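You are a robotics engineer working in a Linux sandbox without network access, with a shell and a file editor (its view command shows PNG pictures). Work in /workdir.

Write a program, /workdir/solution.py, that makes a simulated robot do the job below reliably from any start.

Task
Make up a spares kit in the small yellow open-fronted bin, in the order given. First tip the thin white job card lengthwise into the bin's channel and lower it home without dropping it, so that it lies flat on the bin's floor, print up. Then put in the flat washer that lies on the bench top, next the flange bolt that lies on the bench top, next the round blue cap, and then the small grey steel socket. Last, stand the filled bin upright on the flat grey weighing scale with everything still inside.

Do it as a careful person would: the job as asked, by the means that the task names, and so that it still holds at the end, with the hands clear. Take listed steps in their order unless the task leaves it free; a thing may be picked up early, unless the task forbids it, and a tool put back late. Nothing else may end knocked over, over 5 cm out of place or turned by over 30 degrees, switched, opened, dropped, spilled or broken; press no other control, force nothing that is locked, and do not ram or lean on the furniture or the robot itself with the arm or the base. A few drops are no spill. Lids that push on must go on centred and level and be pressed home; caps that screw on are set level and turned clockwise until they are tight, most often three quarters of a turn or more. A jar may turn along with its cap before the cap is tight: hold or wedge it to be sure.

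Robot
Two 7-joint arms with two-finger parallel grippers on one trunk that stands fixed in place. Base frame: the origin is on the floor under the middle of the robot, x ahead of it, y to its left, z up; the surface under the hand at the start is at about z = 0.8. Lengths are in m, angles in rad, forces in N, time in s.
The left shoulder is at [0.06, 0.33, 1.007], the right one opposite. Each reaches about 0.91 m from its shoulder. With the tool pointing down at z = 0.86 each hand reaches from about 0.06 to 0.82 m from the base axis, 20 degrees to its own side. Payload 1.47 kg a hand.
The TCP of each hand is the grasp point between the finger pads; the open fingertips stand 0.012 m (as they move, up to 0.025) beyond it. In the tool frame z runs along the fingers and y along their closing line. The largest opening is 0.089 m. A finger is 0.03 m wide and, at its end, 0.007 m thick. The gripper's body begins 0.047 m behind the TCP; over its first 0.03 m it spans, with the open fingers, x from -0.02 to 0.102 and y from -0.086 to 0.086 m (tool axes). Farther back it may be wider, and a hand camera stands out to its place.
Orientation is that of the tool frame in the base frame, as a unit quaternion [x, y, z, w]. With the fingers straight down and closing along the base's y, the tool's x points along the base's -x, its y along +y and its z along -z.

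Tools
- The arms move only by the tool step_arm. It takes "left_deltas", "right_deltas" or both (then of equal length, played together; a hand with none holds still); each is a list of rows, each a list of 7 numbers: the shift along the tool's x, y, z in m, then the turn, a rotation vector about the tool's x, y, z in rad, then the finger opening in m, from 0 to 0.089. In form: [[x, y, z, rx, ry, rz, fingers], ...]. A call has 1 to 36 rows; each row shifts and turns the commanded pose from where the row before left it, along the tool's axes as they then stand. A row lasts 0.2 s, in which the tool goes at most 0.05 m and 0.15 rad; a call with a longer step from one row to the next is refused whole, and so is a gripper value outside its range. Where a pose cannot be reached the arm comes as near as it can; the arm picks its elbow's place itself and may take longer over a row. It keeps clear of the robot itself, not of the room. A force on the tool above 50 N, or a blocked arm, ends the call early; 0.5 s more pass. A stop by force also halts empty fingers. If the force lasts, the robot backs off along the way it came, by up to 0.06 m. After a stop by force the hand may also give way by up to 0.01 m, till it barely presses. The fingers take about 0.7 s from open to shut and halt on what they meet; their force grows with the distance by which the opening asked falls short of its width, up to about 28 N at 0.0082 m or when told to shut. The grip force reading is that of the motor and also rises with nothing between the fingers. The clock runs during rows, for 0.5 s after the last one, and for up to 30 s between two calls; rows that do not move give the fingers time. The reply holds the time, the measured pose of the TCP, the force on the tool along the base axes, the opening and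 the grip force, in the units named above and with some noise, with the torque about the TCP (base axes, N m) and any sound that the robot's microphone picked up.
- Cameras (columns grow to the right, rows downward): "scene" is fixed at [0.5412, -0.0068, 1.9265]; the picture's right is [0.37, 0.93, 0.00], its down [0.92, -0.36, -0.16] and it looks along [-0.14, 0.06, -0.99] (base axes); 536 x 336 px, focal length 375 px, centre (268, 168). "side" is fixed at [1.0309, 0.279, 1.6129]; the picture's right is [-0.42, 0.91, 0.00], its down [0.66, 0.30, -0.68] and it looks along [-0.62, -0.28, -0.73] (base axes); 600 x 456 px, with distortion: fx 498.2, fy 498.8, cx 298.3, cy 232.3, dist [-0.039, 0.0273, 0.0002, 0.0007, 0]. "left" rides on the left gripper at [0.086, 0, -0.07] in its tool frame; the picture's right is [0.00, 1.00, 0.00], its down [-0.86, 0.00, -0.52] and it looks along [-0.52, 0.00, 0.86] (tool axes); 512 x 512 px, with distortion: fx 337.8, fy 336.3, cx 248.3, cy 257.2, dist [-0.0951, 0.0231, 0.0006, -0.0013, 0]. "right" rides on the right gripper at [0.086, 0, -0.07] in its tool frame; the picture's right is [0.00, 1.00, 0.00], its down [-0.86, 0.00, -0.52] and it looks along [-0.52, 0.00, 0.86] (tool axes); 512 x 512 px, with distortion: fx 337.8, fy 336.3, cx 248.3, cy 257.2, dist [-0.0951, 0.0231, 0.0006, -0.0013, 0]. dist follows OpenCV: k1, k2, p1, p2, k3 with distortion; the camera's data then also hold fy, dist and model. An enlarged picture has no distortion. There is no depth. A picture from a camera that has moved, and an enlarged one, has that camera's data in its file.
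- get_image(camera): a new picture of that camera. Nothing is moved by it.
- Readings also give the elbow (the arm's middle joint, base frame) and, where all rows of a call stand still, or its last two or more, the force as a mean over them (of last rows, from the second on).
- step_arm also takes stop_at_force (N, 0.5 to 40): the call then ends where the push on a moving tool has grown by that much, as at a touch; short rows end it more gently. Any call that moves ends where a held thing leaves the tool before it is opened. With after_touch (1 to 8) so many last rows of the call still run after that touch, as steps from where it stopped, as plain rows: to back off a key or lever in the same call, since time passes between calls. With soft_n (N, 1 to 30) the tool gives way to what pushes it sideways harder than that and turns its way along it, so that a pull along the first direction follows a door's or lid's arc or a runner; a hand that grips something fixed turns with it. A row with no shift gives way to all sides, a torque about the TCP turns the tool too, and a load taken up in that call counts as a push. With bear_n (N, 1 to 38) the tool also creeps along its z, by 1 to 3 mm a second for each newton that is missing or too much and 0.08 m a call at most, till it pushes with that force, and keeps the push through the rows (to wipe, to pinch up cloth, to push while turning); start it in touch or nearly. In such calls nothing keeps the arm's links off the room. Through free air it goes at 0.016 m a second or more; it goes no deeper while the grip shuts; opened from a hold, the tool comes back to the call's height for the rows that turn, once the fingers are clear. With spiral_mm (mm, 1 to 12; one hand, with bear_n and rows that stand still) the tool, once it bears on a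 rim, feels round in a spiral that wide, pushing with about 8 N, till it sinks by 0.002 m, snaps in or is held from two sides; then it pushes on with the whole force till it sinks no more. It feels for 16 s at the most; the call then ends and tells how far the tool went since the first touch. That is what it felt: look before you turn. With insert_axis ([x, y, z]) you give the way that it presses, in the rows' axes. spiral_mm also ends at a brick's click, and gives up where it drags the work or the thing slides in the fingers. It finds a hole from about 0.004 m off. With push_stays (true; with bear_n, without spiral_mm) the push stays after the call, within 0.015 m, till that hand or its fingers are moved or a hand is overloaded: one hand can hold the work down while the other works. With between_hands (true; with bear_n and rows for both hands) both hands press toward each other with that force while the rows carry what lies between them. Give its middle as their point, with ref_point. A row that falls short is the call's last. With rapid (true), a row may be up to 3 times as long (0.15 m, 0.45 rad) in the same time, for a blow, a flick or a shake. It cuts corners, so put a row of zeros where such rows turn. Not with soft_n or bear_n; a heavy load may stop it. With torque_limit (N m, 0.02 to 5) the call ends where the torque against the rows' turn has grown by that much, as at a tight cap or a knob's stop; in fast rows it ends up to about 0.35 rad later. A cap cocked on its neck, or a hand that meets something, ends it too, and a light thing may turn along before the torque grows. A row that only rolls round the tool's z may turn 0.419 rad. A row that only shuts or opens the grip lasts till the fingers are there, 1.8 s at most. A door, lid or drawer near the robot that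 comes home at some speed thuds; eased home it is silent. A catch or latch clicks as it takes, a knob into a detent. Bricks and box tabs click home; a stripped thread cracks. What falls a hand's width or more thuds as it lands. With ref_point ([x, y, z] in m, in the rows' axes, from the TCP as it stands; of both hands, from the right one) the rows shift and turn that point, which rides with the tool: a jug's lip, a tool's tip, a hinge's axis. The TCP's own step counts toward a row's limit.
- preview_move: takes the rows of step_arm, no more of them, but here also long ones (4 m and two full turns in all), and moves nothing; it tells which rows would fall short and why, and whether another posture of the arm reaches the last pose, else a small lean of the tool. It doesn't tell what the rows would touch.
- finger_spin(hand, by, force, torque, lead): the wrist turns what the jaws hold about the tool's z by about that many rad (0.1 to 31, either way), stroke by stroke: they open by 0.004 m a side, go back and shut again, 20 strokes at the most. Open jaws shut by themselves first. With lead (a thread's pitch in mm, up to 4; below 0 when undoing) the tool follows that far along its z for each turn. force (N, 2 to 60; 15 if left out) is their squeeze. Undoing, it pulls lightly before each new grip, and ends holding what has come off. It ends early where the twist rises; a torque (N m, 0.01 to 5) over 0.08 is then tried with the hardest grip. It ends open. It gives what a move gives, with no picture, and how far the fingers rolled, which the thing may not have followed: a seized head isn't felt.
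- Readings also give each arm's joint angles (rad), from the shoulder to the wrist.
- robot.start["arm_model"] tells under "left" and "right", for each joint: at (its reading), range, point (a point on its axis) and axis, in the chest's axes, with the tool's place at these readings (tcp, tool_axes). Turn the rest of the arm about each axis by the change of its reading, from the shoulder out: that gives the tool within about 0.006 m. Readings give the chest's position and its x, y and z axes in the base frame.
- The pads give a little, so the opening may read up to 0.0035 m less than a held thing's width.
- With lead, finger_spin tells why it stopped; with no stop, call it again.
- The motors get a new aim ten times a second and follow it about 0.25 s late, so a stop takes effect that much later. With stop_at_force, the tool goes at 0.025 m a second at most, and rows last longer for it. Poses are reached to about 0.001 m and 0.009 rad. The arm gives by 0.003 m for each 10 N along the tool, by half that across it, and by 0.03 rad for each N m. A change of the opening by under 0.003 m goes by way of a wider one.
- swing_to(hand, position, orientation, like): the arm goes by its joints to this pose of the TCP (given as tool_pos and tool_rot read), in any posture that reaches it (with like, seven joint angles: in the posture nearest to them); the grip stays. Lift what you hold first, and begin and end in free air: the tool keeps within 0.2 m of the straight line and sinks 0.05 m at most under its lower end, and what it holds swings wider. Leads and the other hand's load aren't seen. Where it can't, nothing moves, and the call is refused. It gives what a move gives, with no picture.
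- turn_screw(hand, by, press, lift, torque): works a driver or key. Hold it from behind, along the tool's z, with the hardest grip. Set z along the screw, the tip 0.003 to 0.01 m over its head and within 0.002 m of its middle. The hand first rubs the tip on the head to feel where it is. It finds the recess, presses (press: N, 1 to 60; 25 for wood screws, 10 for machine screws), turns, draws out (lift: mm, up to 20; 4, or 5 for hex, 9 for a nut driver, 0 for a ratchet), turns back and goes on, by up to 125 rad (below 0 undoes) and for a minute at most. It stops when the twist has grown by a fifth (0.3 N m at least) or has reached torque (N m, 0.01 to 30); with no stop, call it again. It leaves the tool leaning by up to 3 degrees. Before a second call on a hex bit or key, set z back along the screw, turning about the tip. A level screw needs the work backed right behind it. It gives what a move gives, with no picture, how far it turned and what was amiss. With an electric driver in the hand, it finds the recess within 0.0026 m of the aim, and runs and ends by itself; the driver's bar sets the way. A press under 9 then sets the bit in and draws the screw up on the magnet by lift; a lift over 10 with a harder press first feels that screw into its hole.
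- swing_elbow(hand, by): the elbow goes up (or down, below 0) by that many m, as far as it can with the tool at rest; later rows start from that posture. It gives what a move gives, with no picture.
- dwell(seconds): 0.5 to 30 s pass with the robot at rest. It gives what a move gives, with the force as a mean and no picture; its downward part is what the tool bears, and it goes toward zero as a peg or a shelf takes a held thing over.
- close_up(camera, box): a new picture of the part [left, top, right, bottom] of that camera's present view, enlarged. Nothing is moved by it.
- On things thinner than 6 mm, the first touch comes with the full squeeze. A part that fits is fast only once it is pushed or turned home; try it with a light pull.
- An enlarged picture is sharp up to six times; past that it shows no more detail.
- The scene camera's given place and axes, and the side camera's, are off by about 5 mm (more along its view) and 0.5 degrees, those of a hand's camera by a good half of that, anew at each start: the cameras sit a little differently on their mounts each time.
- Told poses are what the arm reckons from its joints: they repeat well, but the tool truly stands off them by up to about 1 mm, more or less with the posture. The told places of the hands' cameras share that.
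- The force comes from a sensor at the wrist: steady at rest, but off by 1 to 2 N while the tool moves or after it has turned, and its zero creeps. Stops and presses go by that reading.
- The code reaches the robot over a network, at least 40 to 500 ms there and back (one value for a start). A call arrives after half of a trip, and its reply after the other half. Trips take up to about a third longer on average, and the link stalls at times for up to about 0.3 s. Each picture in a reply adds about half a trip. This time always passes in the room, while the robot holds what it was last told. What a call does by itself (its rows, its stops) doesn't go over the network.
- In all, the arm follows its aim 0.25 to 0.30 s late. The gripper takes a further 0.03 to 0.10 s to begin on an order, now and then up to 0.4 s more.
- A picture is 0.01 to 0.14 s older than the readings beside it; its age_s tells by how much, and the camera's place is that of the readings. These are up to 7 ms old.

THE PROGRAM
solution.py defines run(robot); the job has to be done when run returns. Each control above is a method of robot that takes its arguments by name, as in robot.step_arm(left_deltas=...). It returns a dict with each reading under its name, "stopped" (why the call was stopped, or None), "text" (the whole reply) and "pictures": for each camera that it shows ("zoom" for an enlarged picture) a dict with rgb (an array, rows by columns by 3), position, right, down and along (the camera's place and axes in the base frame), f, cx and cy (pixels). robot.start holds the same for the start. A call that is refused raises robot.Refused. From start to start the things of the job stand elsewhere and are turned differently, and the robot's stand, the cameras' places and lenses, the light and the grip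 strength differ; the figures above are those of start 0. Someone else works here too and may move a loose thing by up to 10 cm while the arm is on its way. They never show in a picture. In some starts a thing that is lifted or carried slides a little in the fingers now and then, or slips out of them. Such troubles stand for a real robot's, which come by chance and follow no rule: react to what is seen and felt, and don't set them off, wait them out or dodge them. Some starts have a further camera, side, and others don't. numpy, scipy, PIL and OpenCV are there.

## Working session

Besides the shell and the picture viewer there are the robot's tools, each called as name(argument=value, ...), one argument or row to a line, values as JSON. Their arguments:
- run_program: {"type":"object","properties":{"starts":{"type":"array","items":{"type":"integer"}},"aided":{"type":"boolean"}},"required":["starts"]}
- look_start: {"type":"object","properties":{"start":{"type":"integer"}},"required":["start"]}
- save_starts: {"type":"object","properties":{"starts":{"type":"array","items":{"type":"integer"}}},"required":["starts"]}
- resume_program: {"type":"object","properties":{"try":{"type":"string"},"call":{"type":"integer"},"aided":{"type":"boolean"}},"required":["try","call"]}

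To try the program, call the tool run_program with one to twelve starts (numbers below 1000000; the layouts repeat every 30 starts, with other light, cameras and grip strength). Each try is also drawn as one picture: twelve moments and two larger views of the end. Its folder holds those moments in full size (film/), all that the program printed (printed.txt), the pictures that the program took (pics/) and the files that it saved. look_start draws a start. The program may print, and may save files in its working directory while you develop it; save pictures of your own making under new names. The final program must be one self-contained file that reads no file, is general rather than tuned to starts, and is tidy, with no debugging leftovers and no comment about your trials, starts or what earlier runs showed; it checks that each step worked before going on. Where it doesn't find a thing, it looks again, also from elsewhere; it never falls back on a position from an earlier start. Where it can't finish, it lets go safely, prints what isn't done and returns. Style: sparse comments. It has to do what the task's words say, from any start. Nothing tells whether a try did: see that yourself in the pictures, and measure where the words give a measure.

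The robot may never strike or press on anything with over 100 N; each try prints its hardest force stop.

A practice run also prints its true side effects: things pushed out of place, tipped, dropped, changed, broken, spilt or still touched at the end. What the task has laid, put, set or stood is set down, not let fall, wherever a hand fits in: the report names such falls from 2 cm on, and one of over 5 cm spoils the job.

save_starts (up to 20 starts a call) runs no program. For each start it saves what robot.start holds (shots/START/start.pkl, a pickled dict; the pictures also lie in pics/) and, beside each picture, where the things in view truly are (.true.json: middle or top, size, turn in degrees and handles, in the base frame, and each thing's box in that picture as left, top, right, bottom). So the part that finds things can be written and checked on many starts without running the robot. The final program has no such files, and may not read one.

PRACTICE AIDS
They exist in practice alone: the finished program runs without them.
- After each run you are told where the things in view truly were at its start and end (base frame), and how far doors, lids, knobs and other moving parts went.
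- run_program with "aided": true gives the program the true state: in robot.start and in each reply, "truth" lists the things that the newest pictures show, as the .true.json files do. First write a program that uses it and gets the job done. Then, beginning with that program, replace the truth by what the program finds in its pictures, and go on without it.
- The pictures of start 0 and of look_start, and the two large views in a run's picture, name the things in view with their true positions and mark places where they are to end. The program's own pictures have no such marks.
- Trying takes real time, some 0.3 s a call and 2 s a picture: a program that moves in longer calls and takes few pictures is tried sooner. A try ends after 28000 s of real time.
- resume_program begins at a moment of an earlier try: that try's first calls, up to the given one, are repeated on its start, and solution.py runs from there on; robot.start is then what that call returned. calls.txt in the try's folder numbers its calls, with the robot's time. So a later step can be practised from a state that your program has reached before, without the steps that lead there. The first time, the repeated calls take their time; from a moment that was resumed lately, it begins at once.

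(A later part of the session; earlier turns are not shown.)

```bash
cd /workdir; cat src/10_geometry.py src/20_kin.py src/30_arm.py
```

```text
"""Make up the spares kit in the yellow bin and stand the bin on the scale."""
import collections
import contextlib
import itertools

import cv2
import numpy as np
from scipy import ndimage
from scipy.optimize import least_squares
from scipy.spatial.transform import Rotation

UP = np.array([0.0, 0.0, 1.0])
DOWN = np.diag([-1.0, 1.0, -1.0])
BENCH = 0.8
CLEAR = BENCH + 0.16
OPEN = 0.089
HANDS = ("left", "right")
CAMERA = np.array([0.086, 0.0, -0.07])

CARD_L, CARD_W = 0.127, 0.076
# The bin's own y runs from its open front to its back wall.
BIN_HALF = np.array([0.0485, 0.0805])
BIN_FRONT, BIN_BACK = -0.075, 0.0765
BIN_FLOOR, BIN_LIP, BIN_RIM = 0.004, 0.036, 0.075
SCALE_HALF, SCALE_TOP = np.array([0.085, 0.110]), 0.018


class Failed(Exception):
    """A step of the job can't be done."""


class Retry(Exception):
    """This attempt at a step went wrong, but another may work."""


# What a hand holds: its outline in the tool frame, and the tool's pose and its own when it was taken.
Load = collections.namedtuple("Load", "name outline origin pose")


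def unit(v):
    v = np.asarray(v, float)
    return v / np.linalg.norm(v, axis=-1, keepdims=True)


def wrap(angle, period=2 * np.pi):
    return (angle + period / 2) % period - period / 2


def turn(rotvec):
    return Rotation.from_rotvec(rotvec).as_matrix()


def rotvec(matrix):
    return Rotation.from_matrix(matrix).as_rotvec()


def rz(angle):
    c, s, zero = np.cos(angle), np.sin(angle), np.zeros_like(angle, float)
    return np.stack([c, -s, zero, s, c, zero, zero, zero, zero + 1], -1).reshape(*np.shape(angle), 3, 3)


def ramp(value, low, high):
    return np.clip((value - low) / (high - low), 0, 1).astype(np.float32)


def at(xy, height):
    """The point at this height over the bench."""
    return np.asarray(xy)[..., [0, 1, 1]] * [1, 1, 0] + UP * (BENCH + height)


def place(pose, points):
    """Points of a thing at a pose (x, y, yaw), given in its own frame; one pose, or one point, or many of both."""
    pose, points = np.asarray(pose, float), np.asarray(points, float)
    origin = at(pose, 0.0).reshape(*pose.shape[:-1], *[1] * (points.ndim - 1), 3)
    return points @ np.swapaxes(rz(pose[..., 2]), -1, -2) + origin


def tool_frame(yaw, pitch=0.0):
    """Fingers down, the camera looking towards yaw; pitch swings the tips back under the camera."""
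    return rz(yaw) @ turn([0.0, pitch, 0.0]) @ DOWN


def yaw_and_lean(rot):
    axis = np.cross(-UP, rot[:, 2])
    lean = axis / np.sinc(np.arccos(np.clip(-rot[2, 2], -1, 1)) / np.pi)
    upright = turn(-lean) @ rot
    return np.arctan2(-upright[1, 0], -upright[0, 0]), lean


def tip_reach(opening):
    """How far the fingertips stand beyond the TCP."""
    return float(np.interp(opening, [0, 0.015, 0.03, 0.045, 0.06, 0.07, 0.08, 0.089],
                           [0.0243, 0.0252, 0.0251, 0.0238, 0.0211, 0.0188, 0.0159, 0.0123]))


def hand_points(opening):
    """Points over the underside of the hand, in the tool frame."""
    tip, half = tip_reach(opening), opening / 2
    finger = [(0, 0), (0.007, 0), (0.013, 0.008), (0.02, 0.036), (0.033, 0.046), (0.046, 0.054)]
    points = [(x, side * (half + y), tip - z)
              for x in (-0.015, -0.005, 0.005, 0.015) for side in (-1, 1) for y, z in finger]
    points += [(x, y, -0.047) for x in (-0.022, 0.022) for y in (-0.05, -0.025, 0, 0.025, 0.05)]
    points += [(x, y, -0.05) for x in (0.05, 0.075, 0.102) for y in (-0.022, 0, 0.022)]
    points += [(-0.062, y, -0.075) for y in (-0.025, 0, 0.025)]
    points += [(0.06 * np.cos(a), 0.06 * np.sin(a), z) for a in np.arange(8) * np.pi / 4 for z in (-0.11, -0.17)]
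    return np.array(points)
class Kinematics:
    """One arm's joints, for batches of poses."""

    def __init__(self, start, hand):
        model = start["arm_model"][hand]
        chest = np.array(start["chest axes"], float).T
        origin = np.array(start["chest position"], float)
        self.zero = np.array(model["at"], float)
        self.low, self.high = np.array(model["range"], float).T
        self.points = np.array(model["point"]) @ chest.T + origin
        self.axes = unit(np.array(model["axis"]) @ chest.T)
        self.tcp = chest @ np.array(model["tcp"]) + origin
        self.tool = Rotation.from_matrix(chest @ np.array(model["tool_axes"]).T).as_matrix()
        self.cross = np.array([np.cross(np.eye(3), a) for a in self.axes])

    def forward(self, q):
        rot = np.tile(np.eye(3), (len(q), 1, 1))
        shift = np.zeros((len(q), 3))
        points, axes = np.empty((2, len(q), 7, 3))
        for j, k in enumerate(self.cross):
            points[:, j] = rot @ self.points[j] + shift
            axes[:, j] = rot @ self.axes[j]
            a = (q[:, j] - self.zero[j])[:, None, None]
            rot = rot @ (np.eye(3) + np.sin(a) * k + (1 - np.cos(a)) * (k @ k))
            shift = points[:, j] - rot @ self.points[j]
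        return rot @ self.tcp + shift, rot @ self.tool, points, axes

    def follow(self, q, pos, rot, rounds, relax=0.0):
        """Joints near q that reach the poses, and the miss. The last joint is left unbounded."""
        q = np.array(q, float)
        for i in range(rounds):
            p, r, points, axes = self.forward(q)
            miss = np.hstack([pos - p, 0.3 * rotvec(rot @ r.transpose(0, 2, 1))])
            jac = np.concatenate([np.cross(axes, p[:, None] - points), 0.3 * axes], 2)
            drift = np.zeros_like(q)
            if i < rounds - 4:
                drift[:, [2, 4]] = -relax * q[:, [2, 4]]
            wanted = miss - np.einsum("nji,nj->ni", jac, drift)
            square = jac.transpose(0, 2, 1) @ jac + 4e-4 * np.eye(6)
            step = drift + (jac @ np.linalg.solve(square, wanted[..., None]))[..., 0]
            q += step / np.maximum(1, np.abs(step).max(1, keepdims=True) / 0.4)
            q[:, :6] = np.clip(q[:, :6], self.low[:6], self.high[:6])
        return q, np.linalg.norm(miss, axis=1)

    def natural(self, pos, rot):
        """Elbow-up joints for the poses, and the miss."""
        wrist = pos - 0.24 * rot[:, :, 2] - self.points[0]
        q = np.tile([0.0, 0.0, 0.0, 1.6, 0.0, 1.6, 0.0], (len(pos), 1))
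        ahead = self.forward(q[:1])[0][0] - self.points[0]
        bearing = np.arctan2(wrist[:, 1], wrist[:, 0]) - np.arctan2(ahead[1], ahead[0])
        q[:, 0] = wrap(bearing * self.axes[0, 2])
        _, r, _, axes = self.forward(q)
        q[:, 6] = np.einsum("ni,ni->n", rotvec(rot @ r.transpose(0, 2, 1)), axes[:, 6])
        q, miss = self.follow(q, pos, rot, 30, relax=0.15)
        q[:, 6] = wrap(q[:, 6])
        return q, miss

    def path_strain(self, pos, rot):
        """For paths along the first axis: 0 if easy, a few near the joints' limits, 100 out of reach."""
        shape = np.broadcast_shapes(np.shape(pos)[:-1], np.shape(rot)[:-2])
        pos = np.broadcast_to(pos, (*shape, 3)).reshape(-1, 3)
        rot = np.broadcast_to(rot, (*shape, 3, 3)).reshape(-1, 3, 3)
        wrist = pos - 0.247 * rot[:, :, 2]
        cost, roll = np.full(len(pos), 100.0), np.zeros(len(pos))
        near = np.linalg.norm(wrist - self.points[0], axis=1) < 0.73
        if near.any():
            q, miss = self.natural(pos[near], rot[near])
            slack = np.minimum(q - self.low, self.high - q)
            posts = np.array([[0.0, 0.0], self.points[0, :2] * [1, -1], self.points[0, :2]])
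            body = np.stack([pos, wrist, pos + rot @ CAMERA], 1)[near, :, None, :2]
            cost[near] = (100 * (miss > 0.002) + 4 * ramp(q[:, 3], 0.85, 0.35) + 8 * ramp(slack[:, 6], 0.5, 0.0) ** 2
                          + 4 * ramp(slack[:, :6], 0.3, 0.0).sum(1)
                          + 8 * ramp(np.linalg.norm(body - posts, axis=-1).min((1, 2)), 0.19, 0.12))
            roll[near] = q[:, 6]
        return cost.reshape(shape).max(0) + 100 * (np.ptp(roll.reshape(shape), axis=0) > np.pi)

    def strain(self, pos, rot):
        """The strain of coming down to these poses."""
        pos = np.broadcast_to(pos, np.broadcast_shapes(np.shape(pos), np.shape(rot)[:-1]))
        return self.path_strain(np.array([pos, pos + UP * np.maximum(CLEAR - pos[..., 2:], 0)]), rot)

    def stretch(self, xy):
        """A quick guess at the strain of working there with the fingers down."""
        radius = np.linalg.norm(xy[..., :2] - self.points[0, :2], axis=-1)
        return 100 * (ramp(radius, 0.25, 0.19) ** 2 + ramp(radius, 0.68, 0.76) ** 2)


class Arm:
    """Moves one arm; `readings` is shared by both."""

    def __init__(self, robot, readings, hand):
        self.robot, self.readings, self.hand = robot, readings, hand
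        self.joints = Kinematics(robot.start, hand)
        self.shoulder = self.joints.points[0]
        self.side = np.sign(self.shoulder[1])
        self.opening = OPEN
        self.load, self.knocks = None, 0
        self.mount = np.zeros(6)

    def read(self, name):
        return np.array(self.readings[f"{self.hand}_{name}"], float)

    def pose(self):
        return self.read("tool_pos"), Rotation.from_quat(self.read("tool_rot")).as_matrix()

    def send(self, rows, **options):
        reply = self.robot.step_arm(**{f"{self.hand}_deltas": rows}, **options)
        self.readings.update(reply)
        self.opening = rows[-1][6]
        self.check_load()
        return reply["stopped"]

    def check_load(self):
        if self.load and self.read("grip_width") < self.opening + 0.0012:
            name, self.load = self.load.name, None
            raise Retry(f"the {name} slipped out of the fingers")

    def take(self, name, pose, outline):
        pos, rot = self.pose()
        self.load = Load(name, (place(pose, outline) - pos) @ rot, (pos, rot), pose)

    def still(self, count):
        return [[0.0] * 6 + [self.opening]] * count

    def rows(self, poses, step, spin):
        here, frame = self.pose()
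        rows = []
        for pos, rot in poses:
            twist = rotvec(frame.T @ rot)
            count = int(max(np.linalg.norm(pos - here) / step, np.linalg.norm(twist) / spin)) + 1
            for i in range(count):
                shift = (frame @ turn(twist * i / count)).T @ (pos - here)
                rows.append([*(shift / count).tolist(), *(twist / count).tolist(), self.opening])
            here, frame = pos, rot
        return rows

    def move(self, poses, step=0.04, spin=0.14, **options):
        """Go through the poses in straight lines; tells why it stopped early, if it did."""
        rows = self.rows(poses, step, spin)
        for i in range(0, len(rows), 36):
            stopped = self.send(rows[i:i + 36], **options)
            if stopped:
                return stopped
        return None

    def shift(self, by, step=0.02, **options):
        pos, rot = self.pose()
        return self.move([(pos + by, rot)], step, **options)

    def grip(self, opening, rows=1):
        self.load, self.opening = None, float(opening)
        self.send(self.still(rows))
        return float(self.read("grip_width"))

    def holds(self):
        return self.read("grip_width") > self.opening + 0.0012 and self.read("grip_force") > 4

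    def nip(self, opening):
        """Close along the bench until the grip just holds; a hard squeeze would ride up over a thin rim."""
        self.send(self.still(3), bear_n=3)
        for closer in (0.0, 0.002, 0.004):
            self.opening = opening - closer
            self.send(self.still(5), bear_n=3)
            if self.holds():
                break
        return float(self.read("grip_width"))

    def rise(self, height=CLEAR):
        """Straight up; if that fails, away from the wrist's stop and from the end of the arm's reach."""
        for attempt in range(5):
            pos, rot = self.pose()
            if pos[2] > height - 0.003:
                return
            roll, out = self.read("joint angles")[6], (pos - self.shoulder) * [1, 1, 0]
            if attempt > 1 and abs(roll) > self.joints.high[6] - 0.05:
                rot = rot @ rz(-np.copysign(0.2, roll))
            if attempt > 1 and np.linalg.norm(out) > 0.6:
                pos -= 0.03 * unit(out)
            self.move([(at(pos, height - BENCH), rot)], 0.02)
        raise Failed(f"the {self.hand} hand can't rise")

    def lower(self, pos, rot, force=5.0, step=0.005):
        """Feel along a straight line; tells how far short of its end something was met."""
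        short = np.inf
        while self.move([(pos, rot)], step, stop_at_force=force):
            before, short = short, float(np.linalg.norm(self.pose()[0] - pos))
            # The force reading drifts, so a touch counts only when it comes twice.
            if short > before - 0.001:
                return short
            step = min(step, 0.002)
        return 0.0

    def route(self, pos, rot, height):
        """Poses up, across at this TCP height and down, turning the way the wrist allows."""
        here, frame = self.pose()
        start, end = [np.array([*p[:2], max(p[2], height)]) for p in (here, pos)]
        (yaw0, lean0), (yaw1, lean1) = yaw_and_lean(frame), yaw_and_lean(rot)
        shoulder = self.shoulder[:2]
        keep_off = min(0.3, *(np.linalg.norm(p[:2] - shoulder) for p in (start, end)))
        short = wrap(yaw1 - yaw0)
        routes = []
        for swing in (short, short - np.copysign(2 * np.pi, short)):
            count = int(max(np.linalg.norm(end - start) / 0.035,
                            (abs(swing) + np.linalg.norm(lean1 - lean0)) / 0.135)) + 1
            poses = [(start, frame)]
            for t in np.arange(1, count + 1) / count:
                point = start + t * (end - start)
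                out = point[:2] - shoulder
                point[:2] = shoulder + unit(out) * max(np.linalg.norm(out), keep_off)
                poses.append((point, turn(lean0 + t * (lean1 - lean0)) @ tool_frame(yaw0 + t * swing)))
            q = self.read("joint angles")[None]
            for point, orientation in poses + [(pos, rot)]:
                q, _ = self.joints.follow(q, point[None], orientation[None], 3)
            routes.append((abs(q[0, 6]), poses))
            if abs(q[0, 6]) < self.joints.high[6]:
                break
        return min(routes, key=lambda r: r[0])[1] + [(pos, rot)]

    def twist(self, pos, rot):
        """A small cost for how far the wrist has to roll to get to these poses."""
        return 0.12 * np.abs(self.joints.natural(pos, rot)[0][:, 6] - self.read("joint angles")[6])

    def is_at(self, pos, rot):
        here, frame = self.pose()
        return np.linalg.norm(here - pos) < 0.005 and np.linalg.norm(rotvec(frame.T @ rot)) < 0.04

    def straighten(self, pos, rot):
        """Take the elbow-up posture at this pose; straight moves let the elbow wander off."""
        like = np.clip(self.joints.natural(pos[None], rot[None])[0][0], self.joints.low, self.joints.high)
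        if np.abs(like - self.read("joint angles")).max() > 0.2 or not self.is_at(pos, rot):
            try:
                self.readings.update(self.robot.swing_to(hand=self.hand, position=pos.tolist(), like=like.tolist(),
                                                         orientation=Rotation.from_matrix(rot).as_quat().tolist()))
            except self.robot.Refused:
                self.readings.update(self.robot.swing_elbow(hand=self.hand, by=0.2))
            self.check_load()

    def back_off(self, towards):
        self.shift(np.clip(towards - self.pose()[0], -0.04, 0.04))
        self.knocks += 1
        if self.knocks > 1:
            raise Failed(f"the {self.hand} hand keeps running into something")

    def travel(self, pos, rot, height=CLEAR):
        level = self.load and self.load.name == "bin"
        for _ in range(3):
            *across, goal = self.route(pos, rot, height)
            self.rise(min(height, CLEAR))
            stopped = self.move(across) or ""
            if "force" in stopped:
                self.back_off(across[0][0])
            if not stopped and self.pose()[0][2] > CLEAR - 0.01 and not level:
                self.straighten(*across[-1])
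            if self.is_at(*across[-1]) and not self.is_at(*goal):
                self.move([goal])
            if self.is_at(*goal):
                return
            height = max(height, CLEAR) + 0.03
        raise Retry(f"the {self.hand} hand can't get where it should")

    def look(self, past_load=True):
        picture = self.robot.get_image(camera=self.hand)["pictures"][self.hand]
        pos, rot = self.pose()
        hidden = [*finger_outlines(float(self.read("grip_width")))]
        if self.load and past_load:
            hidden.append(self.load.outline)
        return View(picture, self.mount, [piece @ rot.T + pos for piece in hidden])
```

```bash
cd /workdir; cat src/40_view.py src/50_find.py
```

```text
class Grid:
    """A patch of the bench as an array: rows along x, columns along y."""

    def __init__(self, low, high, cell):
        self.low, self.cell = np.array(low, float), cell
        self.shape = tuple(np.ceil((np.array(high) - self.low) / cell).astype(int))

    def xy(self, index):
        return self.low + self.cell * np.asarray(index, float)

    def index(self, xy):
        return (np.asarray(xy)[..., :2] - self.low) / self.cell

    def centres(self):
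        return self.xy(np.moveaxis(np.indices(self.shape), 0, -1))

    def lookup(self, values, xy):
        i = np.clip(np.rint(self.index(xy)).astype(int), 0, np.array(self.shape) - 1)
        return values[i[..., 0], i[..., 1]]


def blur(image, sigma):
    return cv2.GaussianBlur(np.asarray(image, np.float32), (0, 0), sigma)


def disc(radius):
    return cv2.getStructuringElement(cv2.MORPH_ELLIPSE, (2 * radius + 1,) * 2)


class View:
    """An undistorted picture from a hand's camera."""
    SIZE = 600

    def __init__(self, picture, mount, hidden):
        self.mount = mount
        self.origin = np.array(picture["position"], float)
        self.axes = Rotation.from_matrix(np.array([picture[k] for k in ("right", "down", "along")]).T).as_matrix()
        f, size = picture["f"], (self.SIZE,) * 2
        lens = np.array([[f, 0, picture["cx"]], [0, picture.get("fy", f), picture["cy"]], [0, 0, 1]])
        self.lens = np.array([[f, 0, self.SIZE / 2], [0, f, self.SIZE / 2], [0, 0, 1]])
        u, v = cv2.initUndistortRectifyMap(lens, np.array(picture.get("dist", [0.0] * 5), float), None,
                                           self.lens, size, cv2.CV_32FC1)
        rows, columns = picture["rgb"].shape[:2]
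        rgb = cv2.remap(np.ascontiguousarray(picture["rgb"]), u, v, cv2.INTER_CUBIC, borderMode=cv2.BORDER_REPLICATE)
        self.log = np.log(rgb.astype(np.float32) + 12)
        valid = ((u > 1) & (u < columns - 2) & (v > 1) & (v < 0.9 * rows))
        self.valid = valid * (1 - self.cover(hidden))
        self.tint = self.log - self.bench_colour()

    def bench_colour(self):
        """The commonest colour that is neither black nor strongly coloured."""
        colours = blur(self.log, 2)[::6, ::6][self.valid[::6, ::6] > 0]
        red, green, blue = colours.T
        dull = colours[(np.ptp(colours, axis=1) < 0.45) & (green > 3.9) & (green > red - 0.02) & (green < 5.25)]
        return np.median(dull if len(dull) > 100 else colours, axis=0)

    def foreign(self):
        """How unlike the bare bench each pixel is, from 0 to 1."""
        tint = blur(self.tint, 1)
        light = tint.mean(2)
        colour = np.linalg.norm(tint - light[..., None], axis=2)
        return np.max([ramp(colour, 0.12, 0.22), ramp(light, 0.25, 0.45), ramp(-light, 0.45, 0.75)], axis=0)

    def matrix(self):
        axes = self.axes @ turn(self.mount[3:])
        return self.lens @ axes.T @ np.c_[np.eye(3), -self.position()]

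    def position(self):
        return self.origin + self.axes @ self.mount[:3]

    def project(self, points):
        m = self.matrix()
        p = points @ m[:, :3].T + m[:, 3]
        return p[..., :2] / np.maximum(p[..., 2:], 1e-3)

    def cover(self, pieces):
        """The pixels that these convex pieces fill."""
        mask = np.zeros((self.SIZE,) * 2, np.float32)
        for pixels in map(self.project, pieces):
            cv2.fillConvexPoly(mask, cv2.convexHull(np.clip(np.rint(pixels), -9999, 9999).astype(np.int32)), 1.0)
        return mask

    def on_plane(self, pixels, height):
        rays = np.insert(pixels, 2, 1.0, axis=-1) @ np.linalg.inv(self.matrix()[:, :3]).T
        eye = self.position()
        return eye + rays * (BENCH + height - eye[2]) / rays[..., 2:]

    def top(self, image, grid, height=0.0, pose=(0.0, 0.0, 0.0)):
        """The image as it lies on the level plane at this height; the grid is in the frame of a thing at `pose`."""
        along_y, along_x = rz(pose[2]).T[[1, 0]] * grid.cell
        plane = np.r_[np.c_[along_y, along_x, place(pose, [*grid.low, height])], [[0, 0, 1]]]
        return cv2.warpPerspective(image, self.matrix() @ plane, grid.shape[::-1],
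                                   flags=cv2.INTER_LINEAR | cv2.WARP_INVERSE_MAP)


def finger_outlines(opening):
    """Generous corner points of both fingers in the tool frame."""
    tip = tip_reach(opening)
    section = [(-0.004, tip + 0.005), (0.012, tip + 0.005), (0.021, tip - 0.012), (0.052, -0.035), (-0.006, -0.035)]
    return np.array([[(x, side * (opening / 2 + y), z) for x in (-0.02, 0.02) for y, z in section]
                     for side in (-1, 1)])


def calibrate(views, edge):
    """Correct the cameras' mounts until the bench's texture agrees between the pictures."""
    grid = Grid((edge + 0.01, -0.65), (edge + 0.55, 0.75), 0.00125)
    mounts = list({id(v.mount): v.mount for v in views}.values())
    textures = []
    for view in views:
        bare = view.valid * (1 - cv2.dilate(cv2.morphologyEx(view.foreign(), cv2.MORPH_OPEN, disc(2)), disc(5)))
        light = view.tint.mean(2)
        detail = blur(light, 1.2) - blur(light * bare, 8) / (blur(bare, 8) + 1e-3)
        textures.append((np.clip(detail, -0.08, 0.08) * bare, bare))
    for reach in (14, 5):
        tops = [[v.top(image, grid) for image in pair] for v, pair in zip(views, textures)]
        links = []
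        for a, b in itertools.combinations(range(len(views)), 2):
            cells = matching_patches(tops[a], tops[b], reach)
            if len(cells):
                pixels = [views[i].project(np.insert(grid.xy(c), 2, BENCH, axis=1)) for i, c in zip((a, b), cells)]
                links.append((views[a], views[b], *pixels))

        def gaps(values):
            for mount, part in zip(mounts, values.reshape(-1, 6)):
                mount[:] = part
            apart = [(a.on_plane(p, 0) - b.on_plane(q, 0))[:, :2].ravel() for a, b, p, q in links]
            return np.concatenate(apart + [0.03 * values])

        gaps(least_squares(gaps, np.concatenate(mounts), loss="cauchy", f_scale=0.0001 * reach, x_scale=0.01).x)


def matching_patches(first, second, reach, half=24):
    """Cells of the first top view, and where the same texture lies in the second."""
    both = cv2.blur(first[1] * second[1], (2 * half + 1,) * 2)
    found, wide = [], half + reach
    for i, j in np.argwhere(both[wide:-wide:2 * half, wide:-wide:2 * half] > 0.8) * 2 * half + wide:
        score = cv2.matchTemplate(second[0][i - wide:i + wide + 1, j - wide:j + wide + 1],
                                  first[0][i - half:i + half + 1, j - half:j + half + 1], cv2.TM_CCOEFF_NORMED)
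        peak = np.unravel_index(score.argmax(), score.shape)
        if score.max() > 0.45 and 0 < min(peak) and max(peak) < 2 * reach:
            found.append([(i, j), np.array([i, j]) + summit(score, peak) - reach])
    return np.array(found, float).transpose(1, 0, 2) if found else []


def summit(score, peak):
    """The place of a peak between the cells."""
    fine = np.array(peak, float)
    for axis, step in enumerate(np.eye(score.ndim, dtype=int)):
        if 0 < peak[axis] < score.shape[axis] - 1:
            before, middle, after = (score[tuple(peak + k * step)] for k in (-1, 0, 1))
            fine[axis] += np.clip(0.5 * (after - before) / (2 * middle - before - after + 1e-9), -1, 1)
    return fine


def whiteness(view):
    return ramp(view.tint.min(2), 0.2, 0.45)


def yellowness(view):
    red, green, blue = np.moveaxis(np.exp(view.tint), 2, 0)
    return ramp((red - blue) / (red + 0.5), 0.1, 0.7)


def blueness(view):
    return ramp(view.tint[..., 2] - view.tint[..., 0], 0.25, 0.65)


def mosaic(views, feature, grid, height):
    """The mean of a feature over all views of each cell."""
    total = sum(v.top(feature(v) * v.valid, grid, height) for v in views)
    return total / np.maximum(sum(v.top(v.valid, grid, height) for v in views), 0.5)


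def edges(image, grid, faint=0.02):
    """Edges as vectors of twice their angle, so that their sign doesn't count."""
    gx, gy = (cv2.Sobel(image, cv2.CV_32F, 1 - i, i, scale=0.000125 / grid.cell) for i in (1, 0))
    field = np.stack([(gx * gx - gy * gy).mean(2), 2 * (gx * gy).mean(2)], 2)
    return field / ((gx * gx + gy * gy).mean(2) + faint ** 2)[..., None]


def edge_field(views, grid, height):
    """The mean of all views' edges on a level plane."""
    total, weight = np.zeros((*grid.shape, 2), np.float32), np.zeros(grid.shape, np.float32)
    for view in views:
        seen = cv2.erode(view.top(view.valid, grid, height), disc(2))
        if seen.any():
            total += edges(view.top(blur(view.tint, 0.8), grid, height), grid) * seen[..., None]
            weight += seen
    return total / np.maximum(weight, 0.5)[..., None]


def box_distance(xy, half, corner=0.0):
    out = np.abs(xy) - np.array(half) + corner
    return np.linalg.norm(np.maximum(out, 0), axis=-1) + np.minimum(out.max(-1), 0) - corner


def stencil(shape, yaw, grid, reach):
    """The signed distance to a shape's outline, on cells around its middle."""
    steps = np.arange(-int(reach / grid.cell), int(reach / grid.cell) + 1) * grid.cell
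    return shape(np.stack(np.meshgrid(steps, steps, indexing="ij"), -1) @ rz(yaw)[:2, :2])


def correlate(image, kernel):
    return cv2.filter2D(image, -1, kernel.astype(np.float32), borderType=cv2.BORDER_CONSTANT)


def area_score(image, distance, rim):
    inside, around = distance < 0, (distance > 0.001) & (distance < rim)
    return correlate(image, inside / inside.sum() - around / around.sum())


def edge_score(field, distance, grid):
    gx, gy = np.gradient(distance / grid.cell)
    line = np.exp(-(distance / grid.cell) ** 2)
    line /= line.sum()
    return correlate(field[..., 0], line * (gx * gx - gy * gy)) + correlate(field[..., 1], line * 2 * gx * gy)


def best_match(score_at, yaws, grid, allowed):
    """The pose (x, y, yaw) that ranks highest, with the cells weighted by `allowed`, and its score."""
    matches = []
    for yaw in yaws:
        score = score_at(yaw)
        rank = np.where(allowed > 0, score * allowed, -1)
        peak = np.unravel_index(rank.argmax(), score.shape)
        matches.append((rank[peak], np.r_[grid.xy(summit(score, peak)), yaw], min(score[peak], 4 * rank[peak])))
    return max(matches, key=lambda m: m[0])[1:]


def fit_outline(views, feature, pieces, values, reaches=(12, 6, 3), hold=0.0):
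    """Move a shape of convex pieces until its outline lies where the feature falls off.

    Gives the shape's new values and the share of its visible outline that was found."""
    images = [blur(feature(v), 0.7) for v in views]
    first = values = np.array(values, float)
    share = 0.0
    for reach in reaches:
        marks, count = [], 0
        for view, image in zip(views, images):
            start, end, points, found = outline_marks(view, image, pieces(values), reach)
            marks.append((view, start[found], end[found], points[found]))
            count += len(found)
        if sum(len(m[1]) for m in marks) < 12:
            return values, 0.0

        def gaps(trial):
            out, corners = [], pieces(trial).reshape(-1, 3)
            for view, start, end, points in marks:
                pixels = view.project(corners)
                along, off = unit(pixels[end] - pixels[start]), points - pixels[start]
                out.append(along[:, 0] * off[:, 1] - along[:, 1] * off[:, 0])
            return np.concatenate(out + [hold * (trial - first)])

        values = least_squares(gaps, values, loss="cauchy", f_scale=reach / 4, x_scale=0.01).x
        share = np.count_nonzero(np.abs(gaps(values)[:-len(values)]) < 1.5) / count
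    return values, share


def outline_marks(view, image, pieces, reach):
    """Along the visible outline: the corners of each point's side, the nearby edge, and whether there is one."""
    pixels = view.project(pieces).reshape(-1, 2)
    sides = []
    for piece in np.arange(len(pixels)).reshape(len(pieces), -1):
        hull = piece[cv2.convexHull(pixels[piece].astype(np.float32), returnPoints=False).ravel()]
        for a, b in zip(hull, np.roll(hull, -1)):
            count = int(min(np.linalg.norm(pixels[b] - pixels[a]) / 5, 150))
            sides += [(a, b, (i + 0.5) / count) for i in range(count)]
    start, end, part = np.array(sides).reshape(-1, 3).T
    start, end = start.astype(int), end.astype(int)
    outward = unit(pixels[end] - pixels[start])[:, ::-1] * [1, -1]
    points = pixels[start] + part[:, None] * (pixels[end] - pixels[start])
    steps = np.arange(-reach - 1.5, reach + 2, 0.5)
    probes = (points[:, None] + steps[:, None] * outward[:, None]).T[::-1]
    seen = ndimage.map_coordinates(view.valid, probes, order=0).min(0, initial=1) > 0
    seen &= ndimage.map_coordinates(view.cover(pieces), (points + 2 * outward).T[::-1], order=0) == 0
    profile = ndimage.map_coordinates(image, probes[..., seen], order=1)
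    fall = (profile[:-6] - profile[6:]) * (1 - 0.3 * np.abs(steps[3:-3, None]) / reach)
    weight = np.maximum(fall - 0.7 * fall.max(0), 0) * (np.abs(np.arange(len(fall))[:, None] - fall.argmax(0)) < 5)
    offset = steps[3:-3] @ weight / (weight.sum(0) + 1e-9)
    return start[seen], end[seen], points[seen] + offset[:, None] * outward[seen], fall.max(0) > 0.15


def find_edge(views):
    """The x of the bench's front edge."""
    grid = Grid((0.1, -0.35), (0.7, 0.6), 0.001)

    def bench_side(view):
        return np.maximum(view.foreign(), ramp(view.tint[..., 0] - view.tint[..., 1], 0.05, 0.12))

    share = np.median(mosaic([v for v in views if v.position()[0] > 0.4], bench_side, grid, 0.0), axis=1)
    fall = np.convolve(share, np.r_[-np.ones(20), 0, np.ones(20)] / 20, "same")
    fall[:21] = fall[-21:] = 0
    if fall.max() < 0.4:
        raise Failed("the bench's edge can't be seen")
    return float(grid.xy(fall.argmax())[0])


def rectangle(half, height=0.0):
    return np.array([(x * half[0], y * half[1], height) for x, y in ((-1, -1), (1, -1), (1, 1), (-1, 1))])


def prism(profile, left, right):
    """A side profile of the bin, drawn out from x = left to right within its sloping sides."""
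    return [(np.clip(x, -0.051 - 0.03 * z, 0.051 + 0.03 * z), y, z) for x in (left, right) for y, z in profile]


CARD_CORNERS = rectangle((CARD_L / 2, CARD_W / 2))[None]
BIN_PROFILE = [(0.0848, 0.074), (-0.064, 0.074), (-0.083, 0.036), (-0.074, 0.003), (0.0795, 0.003)]
BIN_PIECES = np.array([
    prism(BIN_PROFILE, -0.0532, -0.045), prism(BIN_PROFILE, 0.045, 0.0532),
    prism([(0.0848, 0.074), (0.0, 0.06), (-0.083, 0.035), (-0.074, 0.003), (0.0795, 0.003)], -0.051, 0.051)])


def paper(view):
    return np.exp(view.tint[..., 2])


def card_shape(xy):
    return box_distance(xy, (CARD_L / 2, CARD_W / 2))


def bin_shape(xy):
    return box_distance(xy, BIN_HALF + 0.005)


def scale_shape(xy):
    return box_distance(xy, SCALE_HALF - 0.001, 0.018)


def bolt_shape(xy):
    """A bolt along x, its head towards +x."""
    return np.minimum(box_distance(xy, (0.0245, 0.005)), box_distance(xy - [0.018, 0], (0.0065, 0.0095), 0.004))


def round_shape(radius):
    return lambda xy: np.linalg.norm(xy, axis=-1) - radius


SHAPES = {"card": (card_shape, 0.001), "bin": (bin_shape, BIN_RIM), "scale": (scale_shape, 0.021),
          "washer": (round_shape(0.014), 0.002), "bolt": (bolt_shape, 0.019),
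          "cap": (round_shape(0.014), 0.016), "socket": (round_shape(0.0095), 0.028)}
RINGS = {"washer": (0.0135, 0.0053), "socket": (0.0093, 0.0066)}


def fit_card(views, pose):
    return fit_outline(views, paper, lambda p: place(p, CARD_CORNERS), pose, (10, 5, 3))


def find_card(views, grid, allowed, edge):
    known = mosaic(views, lambda view: 1.0, grid, 0.0) * (grid.centres()[..., 0] > edge + 0.003)
    image = mosaic(views, whiteness, grid, 0.0) * known

    def score_at(yaw):
        distance = stencil(card_shape, yaw, grid, 0.09)
        inside, around = (correlate(image, part) / np.maximum(correlate(known, part), 0.5 * part.sum())
                          for part in (distance < 0, (distance > 0.001) & (distance < 0.012)))
        return inside - around

    pose, score = best_match(score_at, np.radians(np.arange(-90, 90, 4)), grid, allowed)
    pose, share = fit_card(views, pose)
    return pose, score * ramp(share, 0.3, 0.6)


def fit_bin(views, pose, height=0.0, reaches=(20, 12, 6, 3)):
    return fit_outline(views, yellowness, lambda p: place(p, BIN_PIECES + height * UP), pose, reaches)


def find_bin(views, grid, allowed, last, height):
    image = np.uint8(mosaic(views, yellowness, grid, height + 0.055) > 0.5)
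    patches = cv2.morphologyEx(image, cv2.MORPH_OPEN, disc(1))
    for outline in cv2.findContours(patches, cv2.RETR_LIST, cv2.CHAIN_APPROX_SIMPLE)[0]:
        cv2.fillConvexPoly(image, cv2.convexHull(outline), 1)
    pose, score = best_match(lambda yaw: area_score(np.float32(image), stencil(bin_shape, yaw, grid, 0.125), 0.02),
                             np.radians(np.arange(0, 180, 6)), grid, allowed)
    guesses = [pose, pose + [0, 0, np.pi]]
    if last is not None and np.linalg.norm((last - pose)[:2]) < 0.025:
        guesses.append(last)
    fits = [fit_bin(views, guess, height) for guess in guesses]
    pose, share = max(fits, key=lambda f: f[1] + (0 if last is None else 0.1 * np.cos(f[0][2] - last[2])))
    return pose, share * ramp(score, 0.1, 0.3)


def find_scale(views, grid, allowed):
    field = edge_field(views, grid, SCALE_TOP)
    return best_match(lambda yaw: edge_score(field, stencil(scale_shape, yaw, grid, 0.145), grid),
                      np.radians(np.arange(0, 180, 2)), grid, allowed)


def visible_scale(view, pose):
    """How well the part of the scale's outline that is in the picture matches."""
    grid = Grid(pose[:2] - 0.15, pose[:2] + 0.15, 0.002)
    distance = stencil(scale_shape, pose[2], grid, 0.145)
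    seen = cv2.erode(view.top(view.valid, grid, SCALE_TOP), disc(2))
    share = correlate(seen, (np.abs(distance) < 0.002) / np.count_nonzero(np.abs(distance) < 0.002))
    score = edge_score(edge_field([view], grid, SCALE_TOP), distance, grid) / np.maximum(share, 0.1)
    return score[np.linalg.norm(grid.centres() - pose[:2], axis=-1) < 0.008].max()


def find_round(name, views, grid, allowed, floor):
    if name == "cap":
        image = mosaic(views, blueness, grid, floor + 0.011)
        score = area_score(image, stencil(round_shape(0.0145), 0, grid, 0.026), 0.01)
    else:
        field = edge_field(views, grid, floor + SHAPES[name][1])
        rim, hole = (edge_score(field, stencil(round_shape(r), 0, grid, 0.018), grid) for r in RINGS[name])
        score = 0.65 * rim + 0.35 * hole
    return best_match(lambda yaw: score, [0.0], grid, allowed)


def glitter(view):
    light = blur(view.tint.mean(2), 0.6)
    return np.clip(7 * blur(np.abs(light - blur(light, 2.5)), 1), 0, 1)


def shine(view):
    light = view.tint.mean(2)
    return ramp(blur(light, 1) - blur(light, 6), 0.0, 0.15)


def find_bolt(views, grid, allowed, floor):
    """A patch of fine detail of the bolt's shape, with a bright ridge along it and calm beyond its ends."""
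    detail, ridge = mosaic(views, glitter, grid, floor + 0.008), mosaic(views, shine, grid, floor + 0.009)

    def score_at(yaw):
        def part(centre, half):
            return stencil(lambda xy: box_distance(xy - centre, half), yaw, grid, 0.042)

        def mean(image, distance):
            return correlate(image, (distance < 0) / np.count_nonzero(distance < 0))

        beyond = np.maximum(*(mean(detail, part((x, 0), (0.003, 0.012))) for x in (-0.034, 0.034)))
        core = part((-0.006, 0), (0.018, 0.003))
        return (area_score(detail, stencil(bolt_shape, yaw, grid, 0.042) - 0.0015, 0.008)
                + 0.5 * area_score(ridge, core, 0.005) - 0.5 * beyond)

    pose, _ = best_match(score_at, np.radians(np.arange(0, 360, 15)), grid, allowed)
    close = np.linalg.norm(grid.centres() - pose[:2], axis=-1) < 0.01
    return best_match(score_at, pose[2] + np.radians(np.arange(-10, 11, 2.5)), grid, allowed * close)


def find_lying_socket(views, grid, allowed, floor):
    def sparkle(view):
        return cv2.morphologyEx(ramp(glitter(view), 0.2, 0.6), cv2.MORPH_CLOSE, disc(3))

    def score_at(yaw):
        return area_score(image, stencil(lambda xy: box_distance(xy, (0.0155, 0.0105)), yaw, grid, 0.028), 0.008)

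    image = 0.87 * mosaic(views, sparkle, grid, floor + 0.009)
    return best_match(score_at, np.radians(np.arange(0, 180, 10)), grid, allowed)


FLOOR_GRID = Grid((-0.04, -0.07), (0.04, 0.072), 0.001)


def floor_picture(view, pose, height):
    """The floor of the bin as seen from above, in the bin's own frame."""
    return view.top(blur(view.log, 0.7), FLOOR_GRID, height + BIN_FLOOR, pose)


def print_contrast(floor):
    """How much the darkest marks on the card stand out from the paper round them."""
    light = floor[8:-8, 26:-8, 2]
    return np.percentile(cv2.morphologyEx(light, cv2.MORPH_BLACKHAT, disc(3)), 97)


def novelty(before, after, name):
    """Over 1 if the floor has changed as this part would change it, soft shadows and the yellow walls aside."""
    old, new = (picture - blur(picture, 12) for picture in (before, after))
    score = cv2.matchTemplate(old[..., 1], new[5:-5, 5:-5, 1], cv2.TM_CCOEFF_NORMED)
    shift = summit(score, np.unravel_index(score.argmax(), score.shape)) - 5
    new = ndimage.shift(new, [*shift, 0], order=1, mode="nearest")
    change = np.max([np.maximum(a - cv2.dilate(b, disc(1)), cv2.erode(b, disc(1)) - a).min(2)
                     for a, b in ((old, new), (new, old))], axis=0)
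    warmth = [picture[..., 0] - picture[..., 2] for picture in (before, after)]
    wall = np.min([cv2.dilate(np.float32(w > np.median(w) + 0.4), disc(4)) for w in warmth], axis=0)
    rim = stencil(SHAPES["washer"][0], 0, FLOOR_GRID, 0.018)
    band = np.abs(rim + 0.0005) < 0.0015
    changed = correlate(ramp(change, 0.04, 0.08) * (1 - wall), band / band.sum())
    if name == "washer":
        return (changed + edge_score(edges(new - old, FLOOR_GRID, 0.012), rim, FLOOR_GRID)).max() / 0.5
    return changed.max() / 0.32


def clutter_heights(views, grid):
    """How high things may stand on each cell, given where the pictures show bare bench."""
    bare = [v.valid * (cv2.morphologyEx(v.foreign(), cv2.MORPH_CLOSE, disc(3)) < 0.4) for v in views]
    solid, heights = np.ones(grid.shape, bool), np.zeros(grid.shape, np.float32)
    for level in np.arange(0.004, 0.2, 0.01):
        solid &= np.max([v.top(b, grid, level) for v, b in zip(views, bare)], axis=0) < 0.7
        heights[solid] = level + 0.008
    return heights
```

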